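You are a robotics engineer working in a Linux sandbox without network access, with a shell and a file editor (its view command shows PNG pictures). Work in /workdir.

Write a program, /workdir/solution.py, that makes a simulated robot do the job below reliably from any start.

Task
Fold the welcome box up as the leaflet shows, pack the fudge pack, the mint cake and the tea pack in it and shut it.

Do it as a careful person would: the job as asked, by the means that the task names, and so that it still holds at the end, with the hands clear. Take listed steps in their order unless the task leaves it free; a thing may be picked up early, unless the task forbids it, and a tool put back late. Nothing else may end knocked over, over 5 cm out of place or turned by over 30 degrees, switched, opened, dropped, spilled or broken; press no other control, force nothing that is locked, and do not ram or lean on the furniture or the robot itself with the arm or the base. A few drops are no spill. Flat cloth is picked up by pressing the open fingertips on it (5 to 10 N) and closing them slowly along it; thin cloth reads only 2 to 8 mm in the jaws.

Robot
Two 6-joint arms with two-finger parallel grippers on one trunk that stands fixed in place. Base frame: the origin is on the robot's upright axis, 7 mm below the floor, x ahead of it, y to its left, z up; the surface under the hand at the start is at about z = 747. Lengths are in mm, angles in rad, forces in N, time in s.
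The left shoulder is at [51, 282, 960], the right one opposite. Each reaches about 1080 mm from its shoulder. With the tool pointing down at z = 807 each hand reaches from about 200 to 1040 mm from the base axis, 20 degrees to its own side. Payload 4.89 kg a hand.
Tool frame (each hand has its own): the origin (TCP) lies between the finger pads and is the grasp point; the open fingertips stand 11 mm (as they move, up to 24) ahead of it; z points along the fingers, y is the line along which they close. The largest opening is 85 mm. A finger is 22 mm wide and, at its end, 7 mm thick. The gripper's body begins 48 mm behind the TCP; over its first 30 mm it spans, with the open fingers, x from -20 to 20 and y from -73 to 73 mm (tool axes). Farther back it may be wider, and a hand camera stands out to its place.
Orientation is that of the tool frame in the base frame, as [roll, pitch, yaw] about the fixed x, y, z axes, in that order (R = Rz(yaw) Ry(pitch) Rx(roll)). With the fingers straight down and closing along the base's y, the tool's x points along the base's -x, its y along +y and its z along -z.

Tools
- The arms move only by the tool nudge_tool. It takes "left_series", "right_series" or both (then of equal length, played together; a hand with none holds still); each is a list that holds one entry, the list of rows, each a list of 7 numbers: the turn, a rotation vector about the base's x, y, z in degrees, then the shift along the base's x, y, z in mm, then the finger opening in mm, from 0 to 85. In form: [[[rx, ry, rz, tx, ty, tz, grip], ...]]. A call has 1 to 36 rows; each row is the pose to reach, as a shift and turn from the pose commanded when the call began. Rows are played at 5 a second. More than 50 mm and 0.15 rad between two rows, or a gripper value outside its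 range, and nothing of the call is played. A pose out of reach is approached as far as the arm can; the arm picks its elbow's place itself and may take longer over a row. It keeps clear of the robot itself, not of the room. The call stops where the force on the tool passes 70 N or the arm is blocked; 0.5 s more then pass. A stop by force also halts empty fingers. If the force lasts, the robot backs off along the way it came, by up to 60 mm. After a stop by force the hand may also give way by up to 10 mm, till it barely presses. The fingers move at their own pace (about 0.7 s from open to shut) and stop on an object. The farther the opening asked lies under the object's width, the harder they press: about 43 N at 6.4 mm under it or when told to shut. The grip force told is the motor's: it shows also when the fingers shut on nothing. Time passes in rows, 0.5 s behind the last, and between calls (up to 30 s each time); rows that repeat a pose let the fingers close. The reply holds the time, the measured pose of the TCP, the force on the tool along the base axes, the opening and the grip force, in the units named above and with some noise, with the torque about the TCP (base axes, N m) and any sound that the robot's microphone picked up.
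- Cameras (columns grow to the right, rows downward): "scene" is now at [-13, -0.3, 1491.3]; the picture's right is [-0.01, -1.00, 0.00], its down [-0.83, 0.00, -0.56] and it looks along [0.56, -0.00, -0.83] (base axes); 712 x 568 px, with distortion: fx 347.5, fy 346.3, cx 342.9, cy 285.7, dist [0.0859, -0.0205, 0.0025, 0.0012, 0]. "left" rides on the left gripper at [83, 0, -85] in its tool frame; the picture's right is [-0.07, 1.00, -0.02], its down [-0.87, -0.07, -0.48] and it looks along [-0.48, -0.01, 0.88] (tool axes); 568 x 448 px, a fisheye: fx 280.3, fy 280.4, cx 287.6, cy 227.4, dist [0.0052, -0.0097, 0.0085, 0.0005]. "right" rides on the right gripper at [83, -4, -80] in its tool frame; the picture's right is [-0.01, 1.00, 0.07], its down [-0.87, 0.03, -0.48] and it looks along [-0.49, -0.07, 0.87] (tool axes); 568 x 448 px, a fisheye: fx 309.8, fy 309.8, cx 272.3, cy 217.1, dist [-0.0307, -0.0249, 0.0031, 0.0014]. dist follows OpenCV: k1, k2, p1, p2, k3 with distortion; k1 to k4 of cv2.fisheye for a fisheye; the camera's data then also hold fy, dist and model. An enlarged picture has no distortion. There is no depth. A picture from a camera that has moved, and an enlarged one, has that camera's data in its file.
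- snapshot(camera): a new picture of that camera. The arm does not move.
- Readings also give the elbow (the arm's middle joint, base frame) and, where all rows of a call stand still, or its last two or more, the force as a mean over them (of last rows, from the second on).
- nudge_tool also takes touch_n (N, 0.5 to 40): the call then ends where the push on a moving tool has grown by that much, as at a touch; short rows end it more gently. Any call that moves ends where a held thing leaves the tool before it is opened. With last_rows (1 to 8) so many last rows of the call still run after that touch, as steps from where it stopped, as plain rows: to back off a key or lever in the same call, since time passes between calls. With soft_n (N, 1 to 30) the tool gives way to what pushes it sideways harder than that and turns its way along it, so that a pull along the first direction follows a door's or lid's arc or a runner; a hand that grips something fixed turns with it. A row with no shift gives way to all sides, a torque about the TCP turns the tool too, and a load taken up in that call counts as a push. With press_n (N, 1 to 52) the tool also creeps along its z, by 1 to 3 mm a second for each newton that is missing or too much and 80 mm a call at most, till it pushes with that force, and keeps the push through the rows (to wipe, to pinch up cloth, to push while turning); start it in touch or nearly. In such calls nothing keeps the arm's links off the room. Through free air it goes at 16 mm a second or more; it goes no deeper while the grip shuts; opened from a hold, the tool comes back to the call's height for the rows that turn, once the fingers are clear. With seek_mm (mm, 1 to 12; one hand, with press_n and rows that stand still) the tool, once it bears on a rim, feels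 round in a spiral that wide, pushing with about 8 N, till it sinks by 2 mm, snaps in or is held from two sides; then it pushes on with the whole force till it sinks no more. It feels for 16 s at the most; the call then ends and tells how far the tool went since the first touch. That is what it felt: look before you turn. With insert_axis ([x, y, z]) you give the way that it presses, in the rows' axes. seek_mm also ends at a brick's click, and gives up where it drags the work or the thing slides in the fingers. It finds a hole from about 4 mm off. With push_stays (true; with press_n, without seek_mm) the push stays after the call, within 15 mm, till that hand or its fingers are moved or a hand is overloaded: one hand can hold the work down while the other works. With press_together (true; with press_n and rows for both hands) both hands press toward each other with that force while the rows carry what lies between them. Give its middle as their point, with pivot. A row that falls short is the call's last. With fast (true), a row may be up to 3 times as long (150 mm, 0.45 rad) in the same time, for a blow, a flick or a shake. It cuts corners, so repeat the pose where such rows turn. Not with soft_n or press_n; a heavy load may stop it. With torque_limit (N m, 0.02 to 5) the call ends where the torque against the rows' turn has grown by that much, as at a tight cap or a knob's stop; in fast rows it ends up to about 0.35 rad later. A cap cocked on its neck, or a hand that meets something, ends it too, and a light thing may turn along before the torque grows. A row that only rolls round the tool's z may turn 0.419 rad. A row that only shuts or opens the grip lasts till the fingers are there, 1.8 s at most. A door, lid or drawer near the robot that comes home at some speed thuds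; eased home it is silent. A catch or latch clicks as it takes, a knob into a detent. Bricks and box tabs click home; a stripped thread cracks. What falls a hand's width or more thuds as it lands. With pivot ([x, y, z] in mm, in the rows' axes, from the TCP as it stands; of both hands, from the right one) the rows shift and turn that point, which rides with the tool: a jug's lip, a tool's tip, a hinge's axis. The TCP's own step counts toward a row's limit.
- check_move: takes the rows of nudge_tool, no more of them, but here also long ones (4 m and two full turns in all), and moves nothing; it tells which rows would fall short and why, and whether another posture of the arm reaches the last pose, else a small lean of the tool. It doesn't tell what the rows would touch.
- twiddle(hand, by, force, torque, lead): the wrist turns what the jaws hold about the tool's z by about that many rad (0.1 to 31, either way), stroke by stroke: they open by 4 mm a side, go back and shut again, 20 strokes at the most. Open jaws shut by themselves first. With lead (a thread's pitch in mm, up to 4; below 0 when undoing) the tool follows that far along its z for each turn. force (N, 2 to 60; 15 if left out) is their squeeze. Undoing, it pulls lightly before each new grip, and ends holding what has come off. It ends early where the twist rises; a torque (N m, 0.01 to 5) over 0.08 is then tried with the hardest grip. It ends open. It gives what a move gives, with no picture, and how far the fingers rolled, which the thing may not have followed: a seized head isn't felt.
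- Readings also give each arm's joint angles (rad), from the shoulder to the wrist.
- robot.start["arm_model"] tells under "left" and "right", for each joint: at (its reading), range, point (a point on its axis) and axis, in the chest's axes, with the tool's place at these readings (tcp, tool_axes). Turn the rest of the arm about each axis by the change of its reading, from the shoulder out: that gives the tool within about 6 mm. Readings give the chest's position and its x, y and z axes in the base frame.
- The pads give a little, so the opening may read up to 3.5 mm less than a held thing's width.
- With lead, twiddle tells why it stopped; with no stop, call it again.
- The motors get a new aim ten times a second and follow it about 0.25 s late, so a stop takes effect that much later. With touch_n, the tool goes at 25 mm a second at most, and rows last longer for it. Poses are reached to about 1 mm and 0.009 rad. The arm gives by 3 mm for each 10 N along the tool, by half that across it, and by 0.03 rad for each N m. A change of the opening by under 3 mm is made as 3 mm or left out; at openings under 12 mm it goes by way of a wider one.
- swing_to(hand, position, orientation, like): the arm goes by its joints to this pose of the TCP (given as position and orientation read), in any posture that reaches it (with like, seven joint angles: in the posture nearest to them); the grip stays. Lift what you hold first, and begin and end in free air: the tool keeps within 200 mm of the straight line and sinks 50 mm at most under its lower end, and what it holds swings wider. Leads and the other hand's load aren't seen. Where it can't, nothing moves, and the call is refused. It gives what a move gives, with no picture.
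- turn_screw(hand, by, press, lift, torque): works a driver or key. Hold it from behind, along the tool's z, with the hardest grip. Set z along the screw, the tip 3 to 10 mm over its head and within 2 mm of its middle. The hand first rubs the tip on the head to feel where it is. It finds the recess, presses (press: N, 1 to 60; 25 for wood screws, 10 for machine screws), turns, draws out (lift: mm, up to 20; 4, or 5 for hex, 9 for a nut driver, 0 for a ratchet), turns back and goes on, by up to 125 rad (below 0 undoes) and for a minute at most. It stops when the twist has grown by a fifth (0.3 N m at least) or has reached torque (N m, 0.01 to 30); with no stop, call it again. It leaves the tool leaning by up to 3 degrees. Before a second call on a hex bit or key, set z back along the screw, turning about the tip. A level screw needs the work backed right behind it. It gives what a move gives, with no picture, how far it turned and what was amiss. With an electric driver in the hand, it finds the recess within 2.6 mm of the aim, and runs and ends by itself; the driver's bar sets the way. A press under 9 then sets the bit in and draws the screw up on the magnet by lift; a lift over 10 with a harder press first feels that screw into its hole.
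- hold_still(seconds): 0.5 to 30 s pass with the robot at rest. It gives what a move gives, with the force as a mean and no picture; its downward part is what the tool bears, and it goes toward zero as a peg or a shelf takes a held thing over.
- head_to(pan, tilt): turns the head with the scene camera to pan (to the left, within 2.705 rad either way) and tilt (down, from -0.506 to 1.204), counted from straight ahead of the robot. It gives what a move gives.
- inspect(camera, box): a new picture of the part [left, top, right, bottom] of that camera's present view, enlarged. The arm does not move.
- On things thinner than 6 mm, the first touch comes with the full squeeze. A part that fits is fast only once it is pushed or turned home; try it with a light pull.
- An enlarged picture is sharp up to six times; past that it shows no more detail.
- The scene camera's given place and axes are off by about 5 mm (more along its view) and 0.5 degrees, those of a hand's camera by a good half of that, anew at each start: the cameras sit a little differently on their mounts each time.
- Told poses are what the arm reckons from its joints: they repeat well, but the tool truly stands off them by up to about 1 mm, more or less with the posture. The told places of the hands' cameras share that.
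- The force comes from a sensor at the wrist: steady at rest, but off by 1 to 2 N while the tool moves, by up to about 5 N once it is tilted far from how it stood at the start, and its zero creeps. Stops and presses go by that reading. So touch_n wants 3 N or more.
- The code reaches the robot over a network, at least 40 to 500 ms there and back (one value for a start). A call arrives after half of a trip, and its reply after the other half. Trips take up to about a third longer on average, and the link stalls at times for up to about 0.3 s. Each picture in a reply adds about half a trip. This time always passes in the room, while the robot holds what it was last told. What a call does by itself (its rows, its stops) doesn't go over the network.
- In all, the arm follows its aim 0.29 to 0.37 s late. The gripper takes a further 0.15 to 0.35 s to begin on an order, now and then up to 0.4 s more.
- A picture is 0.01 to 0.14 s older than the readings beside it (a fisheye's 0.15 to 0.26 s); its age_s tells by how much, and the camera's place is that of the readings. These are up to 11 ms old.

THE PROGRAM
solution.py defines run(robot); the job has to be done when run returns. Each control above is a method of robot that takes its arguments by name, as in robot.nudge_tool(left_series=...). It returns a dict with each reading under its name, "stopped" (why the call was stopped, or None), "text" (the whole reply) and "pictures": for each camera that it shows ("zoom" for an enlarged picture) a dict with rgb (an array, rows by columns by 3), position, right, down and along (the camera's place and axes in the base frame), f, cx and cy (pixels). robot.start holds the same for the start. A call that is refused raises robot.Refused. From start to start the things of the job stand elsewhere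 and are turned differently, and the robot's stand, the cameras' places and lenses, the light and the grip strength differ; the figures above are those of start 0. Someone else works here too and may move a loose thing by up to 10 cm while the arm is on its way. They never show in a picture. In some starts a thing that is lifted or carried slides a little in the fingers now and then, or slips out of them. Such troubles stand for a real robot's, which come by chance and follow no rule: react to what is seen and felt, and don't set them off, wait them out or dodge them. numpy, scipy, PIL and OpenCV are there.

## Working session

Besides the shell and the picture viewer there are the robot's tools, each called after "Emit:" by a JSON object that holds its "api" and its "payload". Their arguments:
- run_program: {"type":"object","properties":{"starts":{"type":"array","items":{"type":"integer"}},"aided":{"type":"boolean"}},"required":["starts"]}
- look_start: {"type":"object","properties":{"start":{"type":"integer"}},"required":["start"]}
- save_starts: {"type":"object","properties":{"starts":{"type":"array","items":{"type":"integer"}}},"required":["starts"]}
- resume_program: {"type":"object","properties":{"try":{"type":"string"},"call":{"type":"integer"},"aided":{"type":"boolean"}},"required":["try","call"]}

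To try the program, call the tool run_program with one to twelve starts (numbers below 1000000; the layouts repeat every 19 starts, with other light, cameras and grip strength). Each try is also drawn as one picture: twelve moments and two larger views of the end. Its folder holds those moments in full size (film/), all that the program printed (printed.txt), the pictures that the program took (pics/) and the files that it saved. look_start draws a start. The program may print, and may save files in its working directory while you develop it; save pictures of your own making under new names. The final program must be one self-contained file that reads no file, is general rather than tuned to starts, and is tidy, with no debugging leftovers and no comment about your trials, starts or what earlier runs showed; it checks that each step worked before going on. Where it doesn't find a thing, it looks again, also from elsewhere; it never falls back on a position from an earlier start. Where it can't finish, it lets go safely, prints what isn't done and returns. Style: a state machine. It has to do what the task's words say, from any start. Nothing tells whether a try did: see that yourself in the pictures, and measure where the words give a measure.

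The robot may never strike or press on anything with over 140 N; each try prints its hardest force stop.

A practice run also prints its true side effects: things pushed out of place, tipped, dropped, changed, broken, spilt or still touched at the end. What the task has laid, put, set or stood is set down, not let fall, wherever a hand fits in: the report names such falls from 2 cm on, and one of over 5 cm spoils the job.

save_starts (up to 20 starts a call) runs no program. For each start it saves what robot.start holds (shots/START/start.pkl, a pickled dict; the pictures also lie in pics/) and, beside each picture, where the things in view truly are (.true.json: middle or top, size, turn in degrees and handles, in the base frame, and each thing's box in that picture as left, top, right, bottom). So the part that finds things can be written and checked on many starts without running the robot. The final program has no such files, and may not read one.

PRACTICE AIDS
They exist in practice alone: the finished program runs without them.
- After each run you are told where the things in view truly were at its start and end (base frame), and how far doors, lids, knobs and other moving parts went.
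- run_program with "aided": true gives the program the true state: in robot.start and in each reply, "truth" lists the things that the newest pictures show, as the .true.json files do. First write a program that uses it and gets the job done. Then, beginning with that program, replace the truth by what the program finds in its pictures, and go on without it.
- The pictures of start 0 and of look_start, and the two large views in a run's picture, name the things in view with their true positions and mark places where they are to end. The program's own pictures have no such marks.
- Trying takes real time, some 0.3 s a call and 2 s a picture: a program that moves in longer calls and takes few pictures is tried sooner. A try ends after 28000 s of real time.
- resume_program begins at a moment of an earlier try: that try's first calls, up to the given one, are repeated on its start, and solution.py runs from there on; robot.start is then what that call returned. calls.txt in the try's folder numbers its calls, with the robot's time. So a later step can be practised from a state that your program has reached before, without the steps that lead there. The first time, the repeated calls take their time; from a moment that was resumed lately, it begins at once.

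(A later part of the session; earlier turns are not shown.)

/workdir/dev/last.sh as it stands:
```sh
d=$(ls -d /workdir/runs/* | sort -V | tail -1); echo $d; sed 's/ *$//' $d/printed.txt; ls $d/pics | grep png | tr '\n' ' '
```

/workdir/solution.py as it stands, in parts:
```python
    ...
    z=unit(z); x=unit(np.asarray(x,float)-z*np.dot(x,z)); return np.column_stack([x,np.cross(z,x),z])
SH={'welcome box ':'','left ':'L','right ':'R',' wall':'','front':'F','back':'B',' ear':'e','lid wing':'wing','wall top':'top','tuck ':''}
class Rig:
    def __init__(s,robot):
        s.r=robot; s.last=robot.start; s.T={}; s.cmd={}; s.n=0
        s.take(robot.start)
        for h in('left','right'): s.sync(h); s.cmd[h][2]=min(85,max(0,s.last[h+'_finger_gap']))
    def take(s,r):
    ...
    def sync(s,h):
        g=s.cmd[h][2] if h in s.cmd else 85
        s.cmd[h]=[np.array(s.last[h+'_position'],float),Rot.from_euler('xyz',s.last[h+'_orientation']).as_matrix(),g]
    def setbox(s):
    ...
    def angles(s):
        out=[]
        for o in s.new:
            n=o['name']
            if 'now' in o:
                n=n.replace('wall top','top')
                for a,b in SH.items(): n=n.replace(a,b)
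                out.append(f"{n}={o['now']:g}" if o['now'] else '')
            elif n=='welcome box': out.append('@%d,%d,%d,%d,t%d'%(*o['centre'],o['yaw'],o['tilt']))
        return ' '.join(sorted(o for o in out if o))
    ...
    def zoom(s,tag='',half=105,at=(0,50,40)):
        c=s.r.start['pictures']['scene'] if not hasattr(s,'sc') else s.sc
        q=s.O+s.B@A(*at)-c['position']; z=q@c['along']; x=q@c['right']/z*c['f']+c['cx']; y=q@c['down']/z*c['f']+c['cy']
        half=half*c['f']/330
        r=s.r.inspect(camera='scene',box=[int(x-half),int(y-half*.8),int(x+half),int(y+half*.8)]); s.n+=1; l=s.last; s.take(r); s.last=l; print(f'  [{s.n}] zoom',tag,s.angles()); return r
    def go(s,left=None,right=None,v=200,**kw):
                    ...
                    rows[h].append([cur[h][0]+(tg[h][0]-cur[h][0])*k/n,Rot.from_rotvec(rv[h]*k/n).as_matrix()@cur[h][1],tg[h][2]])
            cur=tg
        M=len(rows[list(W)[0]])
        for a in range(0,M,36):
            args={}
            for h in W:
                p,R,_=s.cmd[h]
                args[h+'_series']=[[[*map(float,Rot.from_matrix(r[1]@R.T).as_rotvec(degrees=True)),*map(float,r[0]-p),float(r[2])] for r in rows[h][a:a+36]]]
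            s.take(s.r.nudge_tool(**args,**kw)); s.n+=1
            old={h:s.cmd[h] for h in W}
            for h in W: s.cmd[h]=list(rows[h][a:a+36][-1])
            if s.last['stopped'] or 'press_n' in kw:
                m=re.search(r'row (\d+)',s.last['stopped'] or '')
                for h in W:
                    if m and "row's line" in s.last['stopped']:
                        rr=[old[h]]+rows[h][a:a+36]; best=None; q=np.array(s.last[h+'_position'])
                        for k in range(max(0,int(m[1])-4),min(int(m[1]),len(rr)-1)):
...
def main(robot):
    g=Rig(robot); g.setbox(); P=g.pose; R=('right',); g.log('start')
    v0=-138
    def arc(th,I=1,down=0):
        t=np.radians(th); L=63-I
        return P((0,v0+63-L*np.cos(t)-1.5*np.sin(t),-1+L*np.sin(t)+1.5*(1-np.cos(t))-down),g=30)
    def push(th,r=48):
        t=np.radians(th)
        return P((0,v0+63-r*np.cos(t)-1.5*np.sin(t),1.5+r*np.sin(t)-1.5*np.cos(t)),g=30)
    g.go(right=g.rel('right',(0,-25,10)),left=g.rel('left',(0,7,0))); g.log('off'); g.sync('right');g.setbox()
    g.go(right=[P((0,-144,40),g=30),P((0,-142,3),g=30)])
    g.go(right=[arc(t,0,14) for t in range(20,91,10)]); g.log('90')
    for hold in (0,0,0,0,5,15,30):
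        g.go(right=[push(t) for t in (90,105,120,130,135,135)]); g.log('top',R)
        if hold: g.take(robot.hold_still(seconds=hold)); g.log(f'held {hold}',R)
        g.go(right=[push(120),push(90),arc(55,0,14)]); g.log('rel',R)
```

```bash
cd /workdir
mkdir -p src; cat > src/10_motion.py <<'E'
import re

import cv2
import numpy as np
from scipy import ndimage, optimize
from scipy.spatial.transform import Rotation

# The box's own frame has u to the right, v from the front wall to the lid and
# w up from the table, with its origin under the middle of the floor.
LEFT, RIGHT = -1, 1
HAND = {LEFT: "left", RIGHT: "right"}
TOOL_DOWN = np.diag([-1.0, 1.0, -1.0])
PAD_HALF_WIDTH, PAD_THICK, FINGER_THICK = 11.0, 7.0, 15.0
MM_PER_N = 0.36

CARD = 3.0
MID = CARD / 2
HALF_U, HALF_V, WALL = 103.0, 64.0, 63.0
EAR_U, WING_U = 100.0, 92.0
SIDE_LENGTH, LID, FLAP = 130.5, 124.5, 57.0
RIM = MID + WALL


class StepFailed(Exception):
    """A step did not come out as it should."""


def vec(*values):
    return np.array(values, float)


def cos(degrees):
    return np.cos(np.radians(degrees))


def sin(degrees):
    return np.sin(np.radians(degrees))


def turn(rotvec_degrees):
    return Rotation.from_rotvec(rotvec_degrees, degrees=True).as_matrix()


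def steps(first, last, step):
    """Evenly spaced values from first to last, at most step apart."""
    return np.linspace(first, last, int(np.ceil(abs(last - first) / step)) + 1)


def tip_reach(gap):
    """How far the fingertips stand ahead of the TCP at this opening."""
    return np.sqrt(57.5 ** 2 - (gap / 2 - 5.5) ** 2) - 33.0


def tool_axes(pose):
    return turn([pose[3], pose[4], 0]) @ turn([0, 0, pose[5]]) @ TOOL_DOWN


def tcp_of(pose):
    return pose[:3] - tool_axes(pose)[:, 2] * tip_reach(pose[6])


class Frame:
    """A level frame on the table; with heading 0 its v axis is the base's x."""

    def __init__(self, x, y, z, heading):
        self.origin = vec(x, y, z)
        self.heading = heading
        self.axes = turn([0, 0, heading - 90])

    def to_base(self, points):
        return np.asarray(points, float) @ self.axes.T + self.origin

    def from_base(self, points):
        return (np.asarray(points, float) - self.origin) @ self.axes

    def pose(self, u, v, w, lean=0.0, pitch=0.0, spin=0.0, gap=0.0):
        """A hand pose: the wrist leans to +u by lean and to -v by pitch.

        With no spin the jaws close along u and the camera is on the -v side.
        """
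        tilt = self.axes @ vec(pitch, lean, 0)
        return vec(*self.to_base([u, v, w]), tilt[0], tilt[1], self.heading + spin, gap)


class Arms:
    """Moves the hands through poses [fingertips x y z, tilt x y, spin, gap]."""

    def __init__(self, robot):
        self.robot = robot
        self.reply = robot.start
        self.aim = {side: self.measured(side) for side in HAND}

    def read(self, side, what):
        return np.array(self.reply[f"{HAND[side]}_{what}"], float)

    def measured(self, side):
        axes = Rotation.from_euler("xyz", self.read(side, "orientation")).as_matrix()
        gap = float(np.clip(self.read(side, "finger_gap"), 0, 85))
        tilt = Rotation.align_vectors([axes[:, 2]], [[0, 0, -1]])[0]
        spun = tilt.as_matrix().T @ axes @ TOOL_DOWN
        tips = self.read(side, "position") + axes[:, 2] * tip_reach(gap)
        spin = np.degrees(np.arctan2(spun[1, 0], spun[0, 0]))
        return vec(*tips, *tilt.as_rotvec(degrees=True)[:2], spin, gap)

    def move(self, side, *poses, **options):
        return self.move_both({side: list(poses)}, **options)

    def move_both(self, paths, speed=220.0, **options):
        """Plays the paths together. Returns True if a touch ended them."""
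        rows = self._rows(paths, speed)
        for first in range(0, len(rows), 36):
            batch = rows[first:first + 36]
            series = {f"{HAND[side]}_series": [[self._row(side, row[side]) for row in batch]] for side in paths}
            self.reply = self.robot.nudge_tool(**series, **options)
            stopped = self.reply["stopped"]
            if not stopped:
                self.aim.update(batch[-1])
                continue
            touched = "touch_n" in options and "as was asked" in stopped
            for side in paths:
                line = [self.aim[side]] + [row[side] for row in batch]
                self.aim[side] = self._nearest(side, line) if touched else vec(*self.measured(side)[:6], line[-1][6])
            if touched:
                return True
            raise StepFailed(stopped)
        return False

    def shift(self, side, offset, **options):
        return self.move(side, self.shifted(side, offset), **options)

    def shifted(self, side, offset):
        return self.aim[side] + vec(*offset, 0, 0, 0, 0)

    def grip(self, side, gap):
        pose = vec(*self.aim[side][:6], gap)
        self.move(side, *[pose] * 6)
        return float(self.read(side, "finger_gap"))

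    def wait(self, seconds):
        self.reply = self.robot.hold_still(seconds=seconds)

    def _rows(self, paths, speed):
        rows, here = [], {side: self.aim[side] for side in paths}
        for index in range(max(map(len, paths.values()))):
            there = {side: path[min(index, len(path) - 1)] for side, path in paths.items()}
            count = 1
            for side in paths:
                change = there[side] - here[side]
                angle = np.hypot(np.hypot(*change[3:5]), change[5]) + 0.4 * min(np.hypot(*change[3:5]), abs(change[5]))
                count = max(count, int(np.ceil(max(np.linalg.norm(change[:3]) * 5 / speed, angle / 8.4))))
            for k in range(1, count + 1):
                rows.append({side: here[side] + (there[side] - here[side]) * k / count for side in paths})
            here = there
        return rows

    def _row(self, side, pose):
        start = self.aim[side]
        rotation = Rotation.from_matrix(tool_axes(pose) @ tool_axes(start).T).as_rotvec(degrees=True)
        return [float(x) for x in (*rotation, *(tcp_of(pose) - tcp_of(start)), np.clip(pose[6], 0, 85))]

    def _nearest(self, side, line):
        """The pose on the commanded line at which the hand has stopped."""
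        tips, options = self.measured(side)[:3], []
        for a, b in zip(line, line[1:]):
            way = (b - a)[:3]
            options.append(a + (b - a) * np.clip((tips - a[:3]) @ way / (way @ way + 1e-9), 0, 1))
        return min(options, key=lambda pose: np.linalg.norm(pose[:3] - tips))
E
cat > src/50_job.py <<'E'


class Job:
    def __init__(self, robot):
        self.robot = robot
        self.arms = Arms(robot)
        self.box = None

    def place(self, side):
        return self.box.from_base(self.arms.measured(side)[:3])

    def force(self, side):
        return self.arms.read(side, "force") @ self.box.axes

    def over(self, side, pose, height):
        """A path that rises, crosses at this height and sinks to the pose."""
        level = self.box.origin[2] + height
        up, across = self.arms.aim[side].copy(), pose.copy()
        up[2], across[2] = max(up[2], level), max(pose[2], level)
        return [up, across, pose]

    def travel(self, goals, height):
        self.arms.move_both({side: self.over(side, pose, height) for side, pose in goals.items()})

    def bear_down(self, side, newtons):
        """Lowers a hovering hand onto what is under it and leans on that."""
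        if not self.arms.shift(side, (0, 0, -25), touch_n=4):
            raise StepFailed("nothing to hold down under the hand")
        self.arms.shift(side, (0, 0, -newtons * MM_PER_N), speed=40)

    def land(self, side):
        """Sets hovering fingertips on the table; returns their height."""
        depth = self.box.from_base(self.arms.aim[side][:3])[2] + 3
        if self.arms.shift(side, (0, 0, -depth), touch_n=4):
            return self.place(side)[2] - 1.0
        return 0.3

    def lift_front_wall(self):
        arms, pose = self.arms, self.box.pose
        self.travel({LEFT: pose(0, 45, 20, lean=-40, spin=-90), RIGHT: pose(0, -143, 10, gap=30)}, 60)
        self.bear_down(LEFT, 34)
        ground = self.land(RIGHT)

        def edge(angle, bite):
            return pose(0, -HALF_V - PAD_HALF_WIDTH - (WALL - bite) * cos(angle) - MID * sin(angle),
                        ground + (WALL - bite) * sin(angle) + MID * (1 - cos(angle)), gap=30)

        hold = arms.aim[LEFT]
        brace = arms.shifted(LEFT, self.box.axes @ vec(0, -7, 0))
        arms.move_both({RIGHT: [edge(0, 0), edge(0, 8), edge(0, 8)], LEFT: [hold, brace]}, speed=25)
        arms.move(RIGHT, *[edge(a, np.interp(a, [20, 50], [8.5, 4])) for a in steps(2.5, 50, 2.5)])
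        arms.move_both({RIGHT: [edge(50, 0), edge(45, -10), pose(0, -143, 40, gap=30)], LEFT: [hold]}, speed=60)

    def stand_front_wall(self):
        arms, pose = self.arms, self.box.pose
        path = [pose(0, -142, 4, gap=30)]
        for angle in steps(20, 141, 8):
            reach = WALL if angle < 90 else 48
            height = max(4, WALL * sin(angle) - 15) if angle < 90 else MID + 48 * sin(angle) - MID * cos(angle)
            path.append(pose(0, -HALF_V - PAD_HALF_WIDTH - reach * cos(angle) - MID * sin(angle), height, gap=30))
        arms.move(RIGHT, *path)
        arms.wait(8)
        arms.move(RIGHT, *path[-2:5:-2], pose(0, -125, 50, gap=30))

    def lift_back_wall(self):
        arms, pose, side = self.arms, self.box.pose, RIGHT
        slant = 20.3
        normal = vec(side * sin(slant), cos(slant), 0)
        radius = 175.0

        def edge(angle, bite, ground):
            spot = vec(side * 111, HALF_V + radius * cos(angle) + MID * sin(angle), ground + radius * sin(angle))
            inward = vec(normal[0], normal[1] * cos(angle), normal[1] * sin(angle))
            return pose(*(spot + normal * PAD_HALF_WIDTH - inward * bite), spin=-side * slant)

        self.travel({-side: pose(side * 21, 0, 20, lean=-side * 30, spin=-side * 90)}, 20)
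        self.bear_down(-side, 25)
        self.travel({side: edge(0, -6, 10)}, 100)
        ground = self.land(side)
        arms.move(side, edge(0, -6, ground), edge(0, 4, ground), speed=25)
        arms.move(side, *[edge(a, np.interp(a, [0, 25], [4, 5.5]), ground) for a in steps(1, 30, 1.5)])
        arms.move(side, *[edge(a, np.interp(a, [30, 70], [5.5, 3]), ground - np.interp(a, [40, 70], [0, 12])) for a in steps(33, 78, 3)])
        arms.wait(2)
        arms.move(side, *[edge(a, -5, ground - 12) for a in (65, 50, 35)], edge(30, -25, ground))

    def stand_back_wall(self):
        arms, pose, side = self.arms, self.box.pose, RIGHT
        length = WALL + LID + FLAP
        path = []
        for angle in steps(32, 146, 6):
            reach = length if angle < 90 else length - 22
            height = length * sin(angle) - 22 if angle < 90 else reach * sin(angle) + CARD
            path.append(pose(0, HALF_V + PAD_HALF_WIDTH + MID + reach * cos(angle), height))
        self.travel({-side: pose(-side * 190, 0, 15, lean=-side * 20, spin=-side * 90, gap=70)}, 30)
        self.bear_down(-side, 25)
        self.travel({side: path[0]}, 150)
        arms.move(side, *path)
        arms.wait(8)
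        arms.move(side, *path[-2:4:-1])

    def fold_ears(self, side):
        arms, pose = self.arms, self.box.pose
        self.travel({-side: pose(-side * 30, -5, 16, lean=-side * 15, spin=-side * 90)}, 90)
        self.bear_down(-side, 22)
        for end in (-1, 1):
            def sweep(angle, height=36.0):
                u = EAR_U + 42 * cos(angle) + MID * sin(angle) + 6
                v = HALF_V + 6 - 42 * sin(angle) + MID * cos(angle) + PAD_HALF_WIDTH * np.clip(2 * cos(angle), -1, 1)
                return pose(side * u, end * v, height, lean=side * 40)

            self.travel({side: pose(side * 195, end * 100, 36, lean=side * 40)}, 90)
            arms.move(side, pose(side * 148, end * 100, 36, lean=side * 40), *[sweep(a) for a in steps(0, 160, 12)])
            arms.wait(3)
            arms.move(side, *[sweep(a) for a in steps(140, 60, 20)], pose(side * 195, end * 30, 60, lean=side * 40))

    def lift_side_wall(self, side):
        arms, pose = self.arms, self.box.pose

        def edge(angle, bite, ground):
            u = HALF_U + PAD_HALF_WIDTH + (SIDE_LENGTH - bite) * cos(angle) + MID * sin(angle)
            return pose(side * u, -5, ground + (SIDE_LENGTH - bite) * sin(angle), spin=side * 90)

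        self.travel({side: edge(0, -6, 10)}, 60)
        ground = self.land(side)
        arms.move(side, edge(0, -6, ground), edge(0, 3.5, ground), speed=25)
        arms.move(side, *[edge(a, np.interp(a, [0, 25], [3.5, 5]), ground) for a in steps(1, 30, 2)])
        arms.move(side, *[edge(a, np.interp(a, [30, 70], [5, 3]), ground - np.interp(a, [40, 70], [0, 12])) for a in steps(33, 70, 4)])
        arms.move(side, *[edge(a, -5, ground - 12) for a in (55, 40, 30)], edge(30, -30, ground))

    def roll_side_wall(self, side):
        arms, pose = self.arms, self.box.pose
        gap = 52

        def inner_finger(u, w, opening=gap):
            """The pose with the gripping face of the inner finger at u."""
            return pose(side * (u + opening / 2), 0, w, gap=opening)

        path = [inner_finger(HALF_U + SIDE_LENGTH * cos(a) + MID + FINGER_THICK, SIDE_LENGTH * sin(a) - 20) for a in steps(20, 90, 7)]
        arms.move(side, inner_finger(265, 70), inner_finger(255, 25))
        arms.move(side, *path)
        arms.move(side, *[inner_finger(HALF_U - 51 * sin(a) + MID * cos(a) + np.interp(a, [0, 45], [FINGER_THICK, PAD_THICK]), RIM + 51 * cos(a) + MID * sin(a)) for a in steps(10, 90, 8)])
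        arms.move(side, inner_finger(55, 58), inner_finger(54, 30), speed=40)
        arms.move(side, *[inner_finger(106 - g, np.interp(g, [25, 52], [18, 30]), g) for g in steps(49, 13, 3) for _ in range(2)])
        arms.move(side, *[pose(side * 99.5, 0, 18, gap=7)] * 8)
        arms.move(side, *[pose(side * 99.5, 0, 18, gap=30)] * 6)
        arms.move(side, pose(side * 99.5, 0, 90, gap=30))
E
cat > dev/hooks.py <<'E'


# ---------------- dev hooks
np.set_printoptions(precision=1,suppress=True,linewidth=200)
SH={'welcome box ':'','left ':'L','right ':'R',' wall':'','front':'F','back':'B',' ear':'e','lid wing':'wing','tuck ':''}
class Spy:
    def __init__(s,robot):
        s._r=robot; s.start=robot.start; s.Refused=robot.Refused; s.n=BASE; s.job=None; s.T={}; s.shown={}; s.take(robot.start)
    def take(s,r):
        out=[]
        for o in r.get('truth') or []:
            n=o['name']; s.T[n]=o
            if 'now' in o:
                n=n.replace('wall top','top')
                for a,b in SH.items(): n=n.replace(a,b)
                if abs(o['now']-s.shown.get(n,0))>.7: s.shown[n]=o['now']; out.append(f"{n}={o['now']:.0f}")
            elif n=='welcome box':
                t='@%d,%d,%d,%d,t%d'%(*o['centre'],o['yaw']+90,o['tilt'])
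                if t!=s.shown.get(n): s.shown[n]=t; out.append(t)
        return ' '.join(sorted(out))
    def __getattr__(s,name):
        f=getattr(s._r,name)
        def call(**kw):
            import sys
            r=f(**kw); s.n+=1; fr=sys._getframe(1)
            while fr.f_back and not isinstance(fr.f_locals.get('self'),Job): fr=fr.f_back
            t=''; b=s.job.box
            if name in('nudge_tool','hold_still') and b is not None:
                old=s.job.arms.reply; s.job.arms.reply=r
                for side,h in HAND.items():
                    if h+'_series' in kw:
                        t+=' %s(%.0f,%.0f,%.1f) F(%.0f,%.0f,%.0f)'%(h[0],*b.from_base(s.job.arms.measured(side)[:3]),*(np.array(r[h+'_force'])@b.axes))+(' g%.1f/%.0f'%(r[h+'_finger_gap'],r[h+'_grip_force']) if r[h+'_finger_gap']>.5 and r[h+'_grip_force']>2 else '')
                s.job.arms.reply=old
            extra=[l for l in r['text'].split('\n') if not re.match(r'(clock|left_|right_|chest|head|(left|right) joints|[\d.]+ times)',l) and 'as was asked' not in l and l]
            print(f"{s.n} {r.get('clock',0):.0f}s {fr.f_code.co_name}{'' if name=='nudge_tool' else ' '+name[:4]}{t}",s.take(r),*extra)
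            return r
        return call
def true_box(job):
    b=job.robot.T['welcome box']; job.box=Frame(*b['centre'][:2],b['centre'][2]-1.5 if job.box is None else job.box.origin[2],b['yaw']+90)
def zoom(job,half=80,at=(0,30,50)):
    if not hasattr(job,'sc'): job.sc=job.robot.start['pictures'].get('scene') or job.robot.snapshot(camera='scene')['pictures']['scene']
    c=job.sc; q=job.box.to_base(at)-c['position']; z=q@c['along']; x=q@c['right']/z*c['f']+c['cx']; y=q@c['down']/z*c['f']+c['cy']; half*=c['f']/330
    job.robot.inspect(camera='scene',box=[int(x-half),int(y-half*.8),int(x+half),int(y+half*.8)])
def run(robot):
    try:
        spy=Spy(robot); job=Job(spy); spy.job=job; main(job)
    except Exception:
        import traceback; print(traceback.format_exc())
    print(' '*3000)
E
cat > dev/build.sh <<'E'
cd /workdir; cat src/*.py dev/hooks.py dev/main.py > solution.py; python3 -m py_compile solution.py; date
E
cat > dev/main.py <<'E'
BASE=0
def main(j):
    true_box(j); j.lift_front_wall(); true_box(j); j.stand_front_wall(); true_box(j)
    j.arms.move(RIGHT,j.box.pose(0,-125,100),j.box.pose(190,-100,100),j.box.pose(190,200,100))
    j.lift_back_wall(); true_box(j); zoom(j,110); j.stand_back_wall(); true_box(j); zoom(j)
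    j.arms.move(RIGHT,j.box.pose(0,200,280),j.box.pose(230,100,280),j.box.pose(230,0,200))
    j.fold_ears(RIGHT); true_box(j); zoom(j)
    j.lift_side_wall(RIGHT); true_box(j); zoom(j)
    j.roll_side_wall(RIGHT); zoom(j)
E
sh dev/build.sh
```

```text
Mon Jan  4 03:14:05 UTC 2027
```

Emit:
{"api": "run_program", "payload": {"starts": [4], "aided": true}}

```text
start 4: the program ran to its end; ended at 90 s after 32 calls; force stops 0; side effects: none; picture: runs/016_start4/film.png
truly, at the start (base frame, mm): welcome box middle [524.0, -20.0, 732.0], turned -80.0 degrees; fudge pack middle [486.0, 320.0, 741.0], turned -117.0 degrees; welcome box inside top [528.0, -19.0, 733.0], turned -80.0 degrees; mint cake middle [655.0, -340.0, 738.0], turned -30.0 degrees; tea pack middle [831.0, -216.0, 742.0], turned -159.0 degrees; welcome box left back ear middle [596.0, 123.0, 732.0], turned to 0.0 degrees (shut 90.0, open 0.0); welcome box left inner wall middle [490.0, 181.0, 732.0], turned to 0.0 degrees (shut 90.0, open 0.0); welcome box left wall top middle [496.0, 148.0, 732.0], turned to 0.0 degrees (shut 90.0, open 0.0); welcome box left outer wall middle [502.0, 113.0, 732.0], turned to 0.0 degrees (shut 90.0, open 0.0); welcome box left lid wing middle [693.0, 126.0, 732.0], turned to 0.0 degrees (shut 90.0, open 0.0); welcome box right inner wall middle [558.0, -221.0, 732.0], turned to 0.0 degrees (shut 90.0, open 0.0); welcome box right wall top middle [553.0, -187.0, 732.0], turned to 0.0 degrees (shut 90.0, open 0.0); welcome box back wall middle [619.0, -4.0, 732.0], turned to -0.0 degrees (shut 90.0, open 0.0); welcome box left front ear middle [410.0, 91.0, 732.0], turned to -0.0 degrees (shut 90.0, open 0.0); welcome box lid middle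 [711.0, 12.0, 732.0], turned to 0.0 degrees (shut 90.0, open 0.0); welcome box right outer wall middle [547.0, -153.0, 732.0], turned to 0.0 degrees (shut 90.0, open 0.0)
truly, at the end (base frame, mm): welcome box middle [556.0, -13.0, 732.0], turned -80.0 degrees; fudge pack middle [486.0, 320.0, 741.0], turned -117.0 degrees; welcome box inside top [560.0, -12.0, 734.0], turned -80.0 degrees; mint cake middle [655.0, -340.0, 738.0], turned -30.0 degrees; tea pack middle [831.0, -216.0, 742.0], turned -159.0 degrees; welcome box left inner wall middle [520.0, 188.0, 732.0], turned to 0.1 degrees (shut 90.0, open 0.0); welcome box left wall top middle [526.0, 154.0, 732.0], turned to -0.1 degrees (shut 90.0, open 0.0); welcome box left outer wall middle [532.0, 120.0, 732.0], turned to -0.0 degrees (shut 90.0, open 0.0); welcome box left front ear middle [441.0, 97.0, 736.0], turned to -0.0 degrees (shut 90.0, open 0.0); welcome box left back ear middle [626.0, 130.0, 732.0], turned to 0.0 degrees (shut 90.0, open 0.0); welcome box right inner wall middle [592.0, -214.0, 732.0], turned to -0.0 degrees (shut 90.0, open 0.0); welcome box left lid wing middle [724.0, 134.0, 732.0], turned to 0.0 degrees (shut 90.0, open 0.0); welcome box right wall top middle [586.0, -180.0, 732.0], turned to -0.0 degrees (shut 90.0, open 0.0); welcome box front wall middle [463.0, -30.0, 737.0], turned to 8.3 degrees (shut 90.0, open 0.0); welcome box back wall middle [650.0, 4.0, 732.0], turned to -0.0 degrees (shut 90.0, open 0.0); welcome box right outer wall middle [580.0, -146.0, 732.0], turned to 0.3 degrees (shut 90.0, open 0.0)
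truly, parts that move: welcome box left back ear turns from 90 (shut) to 0 (open) degrees: 0 at the start, 0 to 0 on the way, 0 at the end; welcome box left inner wall turns from 90 (shut) to 0 (open) degrees: 0 at the start, 0 to 0.1 on the way, 0.1 at the end; welcome box left wall top turns from 90 (shut) to 0 (open) degrees: 0 at the start, -0.1 to 0 on the way, -0.1 at the end; welcome box left outer wall turns from 90 (shut) to 0 (open) degrees: 0 at the start, 0 to 0.5 on the way, -0 at the end; welcome box left lid wing turns from 90 (shut) to 0 (open) degrees: 0 at the start, 0 to 0 on the way, 0 at the end; welcome box right inner wall turns from 90 (shut) to 0 (open) degrees: 0 at the start, 0 to 0 on the way, -0 at the end; welcome box right wall top turns from 90 (shut) to 0 (open) degrees: 0 at the start, 0 to 0 on the way, -0 at the end; welcome box back wall turns from 90 (shut) to 0 (open) degrees: -0 at the start, -0 to -0 on the way, -0 at the end
```

```bash
sh /workdir/dev/last.sh
```

```text
/workdir/runs/016_start4
1 4s travel l(-0,45,20.6) F(-1,1,2) r(-1,-143,9.9) F(-1,-0,1)
2 6s bear_down l(-0,45,9.6) F(-1,0,3)
3 7s bear_down l(-0,45,9.2) F(-2,-5,31)
4 8s land r(-0,-143,-0.1) F(-0,-0,1) @525,-20,732,10,t0
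5 10s lift_front_wall l(-0,39,9.7) F(-1,2,6) r(-1,-132,-0.3) F(-1,-5,5) @530,-18,732,10,t0
6 15s lift_front_wall r(-0,-114,44.4) F(-0,1,0) @535,-17,732,10,t0 F=6
7 16s lift_front_wall l(-0,45,9.6) F(-1,-1,6) r(-0,-143,39.6) F(-1,0,1) @540,-18,732,10,t0
8 21s stand_front_wall r(0,-39,32.4) F(0,-0,1) @560,-14,732,10,t0 F=8
9 29s stand_front_wall hold
10 32s stand_front_wall r(0,-125,49.2) F(-0,1,0)
11 35s _run_module_as_main r(190,200,99.8) F(-0,-0,0)
12 37s travel l(21,-0,31.9) F(-1,1,2)
13 39s bear_down l(21,0,8.4) F(-0,0,2)
14 40s bear_down l(21,0,7.9) F(-3,-4,23)
15 42s travel r(116,254,10.1) F(-1,0,1)
16 44s land r(116,255,-0.1) F(-1,0,1)
17 45s lift_back_wall r(114,247,-0.0) F(1,4,4) @558,-13,732,10,t0
18 50s lift_back_wall r(113,223,83.5) F(-0,-0,0) @556,-13,732,10,t0
19 54s lift_back_wall r(113,112,154.8) F(-0,-0,0)
20 57s lift_back_wall hold
21 59s lift_back_wall r(123,246,97.4) F(-0,-0,-0)
22 0s _run_module_as_main insp
23 61s travel l(-190,0,23.5) F(-0,0,2)
24 63s bear_down l(-190,0,6.8) F(-1,1,4)
25 65s bear_down l(-190,0,6.1) F(-1,-2,23) g71.7/9
26 68s travel r(1,284,107.0) F(-1,0,-0)
27 73s stand_back_wall r(0,-107,127.3) F(-1,0,0)
28 82s stand_back_wall hold
29 86s stand_back_wall r(-0,192,193.3) F(-1,-0,-0)
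30 0s _run_module_as_main insp
31 89s _run_module_as_main r(230,0,199.4) F(-0,0,0)
32 90s travel l(-190,0,75.0) F(0,1,0)  stopped in row 3 (left hand): the held thing left the tool; the commanded pose is now the measured one
Traceback (most recent call last):
  File "solution.py", line 359, in run
    spy=Spy(robot); job=Job(spy); spy.job=job; main(job)
                                               ~~~~^^^^^
  File "solution.py", line 369, in main
    j.fold_ears(RIGHT); true_box(j); zoom(j)
    ~~~~~~~~~~~^^^^^^^
  File "solution.py", line 270, in fold_ears
    self.travel({-side: pose(-side * 30, -5, 16, lean=-side * 15, spin=-side * 90)}, 90)
    ~~~~~~~~~~~^^^^^^^^^^^^^^^^^^^^^^^^^^^^^^^^^^^^^^^^^^^^^^^^^^^^^^^^^^^^^^^^^^^^^^^^^
  File "solution.py", line 190, in travel
    self.arms.move_both({side: self.over(side, pose, height) for side, pose in goals.items()})
    ~~~~~~~~~~~~~~~~~~~^^^^^^^^^^^^^^^^^^^^^^^^^^^^^^^^^^^^^^^^^^^^^^^^^^^^^^^^^^^^^^^^^^^^^^^
  File "solution.py", line 125, in move_both
    raise StepFailed(stopped)
<run_path>.StepFailed: stopped in row 3 (left hand): the held thing left the tool; the commanded pose is now the measured one


000_left.png 000_right.png 000_scene.png 030_zoom.png 041_zoom.png 
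```

```bash
cd /workdir && ls && cat src/10_motion.py
```

```text
__pycache__
dev
pics
runs
shots
solution.py
src
start0
import re

import cv2
import numpy as np
from scipy import ndimage, optimize
from scipy.spatial.transform import Rotation

# The box's own frame has u to the right, v from the front wall to the lid and
# w up from the table, with its origin under the middle of the floor.
LEFT, RIGHT = -1, 1
HAND = {LEFT: "left", RIGHT: "right"}
TOOL_DOWN = np.diag([-1.0, 1.0, -1.0])
PAD_HALF_WIDTH, PAD_THICK, FINGER_THICK = 11.0, 7.0, 15.0
MM_PER_N = 0.36

CARD = 3.0
MID = CARD / 2
HALF_U, HALF_V, WALL = 103.0, 64.0, 63.0
EAR_U, WING_U = 100.0, 92.0
SIDE_LENGTH, LID, FLAP = 130.5, 124.5, 57.0
RIM = MID + WALL


class StepFailed(Exception):
    """A step did not come out as it should."""


def vec(*values):
    return np.array(values, float)


def cos(degrees):
    return np.cos(np.radians(degrees))


def sin(degrees):
    return np.sin(np.radians(degrees))


def turn(rotvec_degrees):
    return Rotation.from_rotvec(rotvec_degrees, degrees=True).as_matrix()


def steps(first, last, step):
    """Evenly spaced values from first to last, at most step apart."""
    return np.linspace(first, last, int(np.ceil(abs(last - first) / step)) + 1)


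def tip_reach(gap):
    """How far the fingertips stand ahead of the TCP at this opening."""
    return np.sqrt(57.5 ** 2 - (gap / 2 - 5.5) ** 2) - 33.0


def tool_axes(pose):
    return turn([pose[3], pose[4], 0]) @ turn([0, 0, pose[5]]) @ TOOL_DOWN


def tcp_of(pose):
    return pose[:3] - tool_axes(pose)[:, 2] * tip_reach(pose[6])


class Frame:
    """A level frame on the table; with heading 0 its v axis is the base's x."""

    def __init__(self, x, y, z, heading):
        self.origin = vec(x, y, z)
        self.heading = heading
        self.axes = turn([0, 0, heading - 90])

    def to_base(self, points):
        return np.asarray(points, float) @ self.axes.T + self.origin

    def from_base(self, points):
        return (np.asarray(points, float) - self.origin) @ self.axes

    def pose(self, u, v, w, lean=0.0, pitch=0.0, spin=0.0, gap=0.0):
        """A hand pose: the wrist leans to +u by lean and to -v by pitch.

        With no spin the jaws close along u and the camera is on the -v side.
        """
        tilt = self.axes @ vec(pitch, lean, 0)
        return vec(*self.to_base([u, v, w]), tilt[0], tilt[1], self.heading + spin, gap)


class Arms:
    """Moves the hands through poses [fingertips x y z, tilt x y, spin, gap]."""

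    def __init__(self, robot):
        self.robot = robot
        self.reply = robot.start
        self.aim = {side: self.measured(side) for side in HAND}

    def read(self, side, what):
        return np.array(self.reply[f"{HAND[side]}_{what}"], float)

    def measured(self, side):
        axes = Rotation.from_euler("xyz", self.read(side, "orientation")).as_matrix()
        gap = float(np.clip(self.read(side, "finger_gap"), 0, 85))
        tilt = Rotation.align_vectors([axes[:, 2]], [[0, 0, -1]])[0]
        spun = tilt.as_matrix().T @ axes @ TOOL_DOWN
        tips = self.read(side, "position") + axes[:, 2] * tip_reach(gap)
        spin = np.degrees(np.arctan2(spun[1, 0], spun[0, 0]))
        return vec(*tips, *tilt.as_rotvec(degrees=True)[:2], spin, gap)

    def move(self, side, *poses, **options):
        return self.move_both({side: list(poses)}, **options)

    def move_both(self, paths, speed=220.0, **options):
        """Plays the paths together. Returns True if a touch ended them."""
        rows = self._rows(paths, speed)
        for first in range(0, len(rows), 36):
            batch = rows[first:first + 36]
            series = {f"{HAND[side]}_series": [[self._row(side, row[side]) for row in batch]] for side in paths}
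            self.reply = self.robot.nudge_tool(**series, **options)
            stopped = self.reply["stopped"]
            if not stopped:
                self.aim.update(batch[-1])
                continue
            touched = "touch_n" in options and "as was asked" in stopped
            for side in paths:
                line = [self.aim[side]] + [row[side] for row in batch]
                self.aim[side] = self._nearest(side, line) if touched else vec(*self.measured(side)[:6], line[-1][6])
            if touched:
                return True
            raise StepFailed(stopped)
        return False

    def shift(self, side, offset, **options):
        return self.move(side, self.shifted(side, offset), **options)

    def shifted(self, side, offset):
        return self.aim[side] + vec(*offset, 0, 0, 0, 0)

    def grip(self, side, gap):
        pose = vec(*self.aim[side][:6], gap)
        self.move(side, *[pose] * 6)
        return float(self.read(side, "finger_gap"))

    def wait(self, seconds):
        self.reply = self.robot.hold_still(seconds=seconds)

    def _rows(self, paths, speed):
        rows, here = [], {side: self.aim[side] for side in paths}
        for index in range(max(map(len, paths.values()))):
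            there = {side: path[min(index, len(path) - 1)] for side, path in paths.items()}
            count = 1
            for side in paths:
                change = there[side] - here[side]
                angle = np.hypot(np.hypot(*change[3:5]), change[5]) + 0.4 * min(np.hypot(*change[3:5]), abs(change[5]))
                count = max(count, int(np.ceil(max(np.linalg.norm(change[:3]) * 5 / speed, angle / 8.4))))
            for k in range(1, count + 1):
                rows.append({side: here[side] + (there[side] - here[side]) * k / count for side in paths})
            here = there
        return rows

    def _row(self, side, pose):
        start = self.aim[side]
        rotation = Rotation.from_matrix(tool_axes(pose) @ tool_axes(start).T).as_rotvec(degrees=True)
        return [float(x) for x in (*rotation, *(tcp_of(pose) - tcp_of(start)), np.clip(pose[6], 0, 85))]

    def _nearest(self, side, line):
        """The pose on the commanded line at which the hand has stopped."""
        tips, options = self.measured(side)[:3], []
        for a, b in zip(line, line[1:]):
            way = (b - a)[:3]
            options.append(a + (b - a) * np.clip((tips - a[:3]) @ way / (way @ way + 1e-9), 0, 1))
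        return min(options, key=lambda pose: np.linalg.norm(pose[:3] - tips))
```

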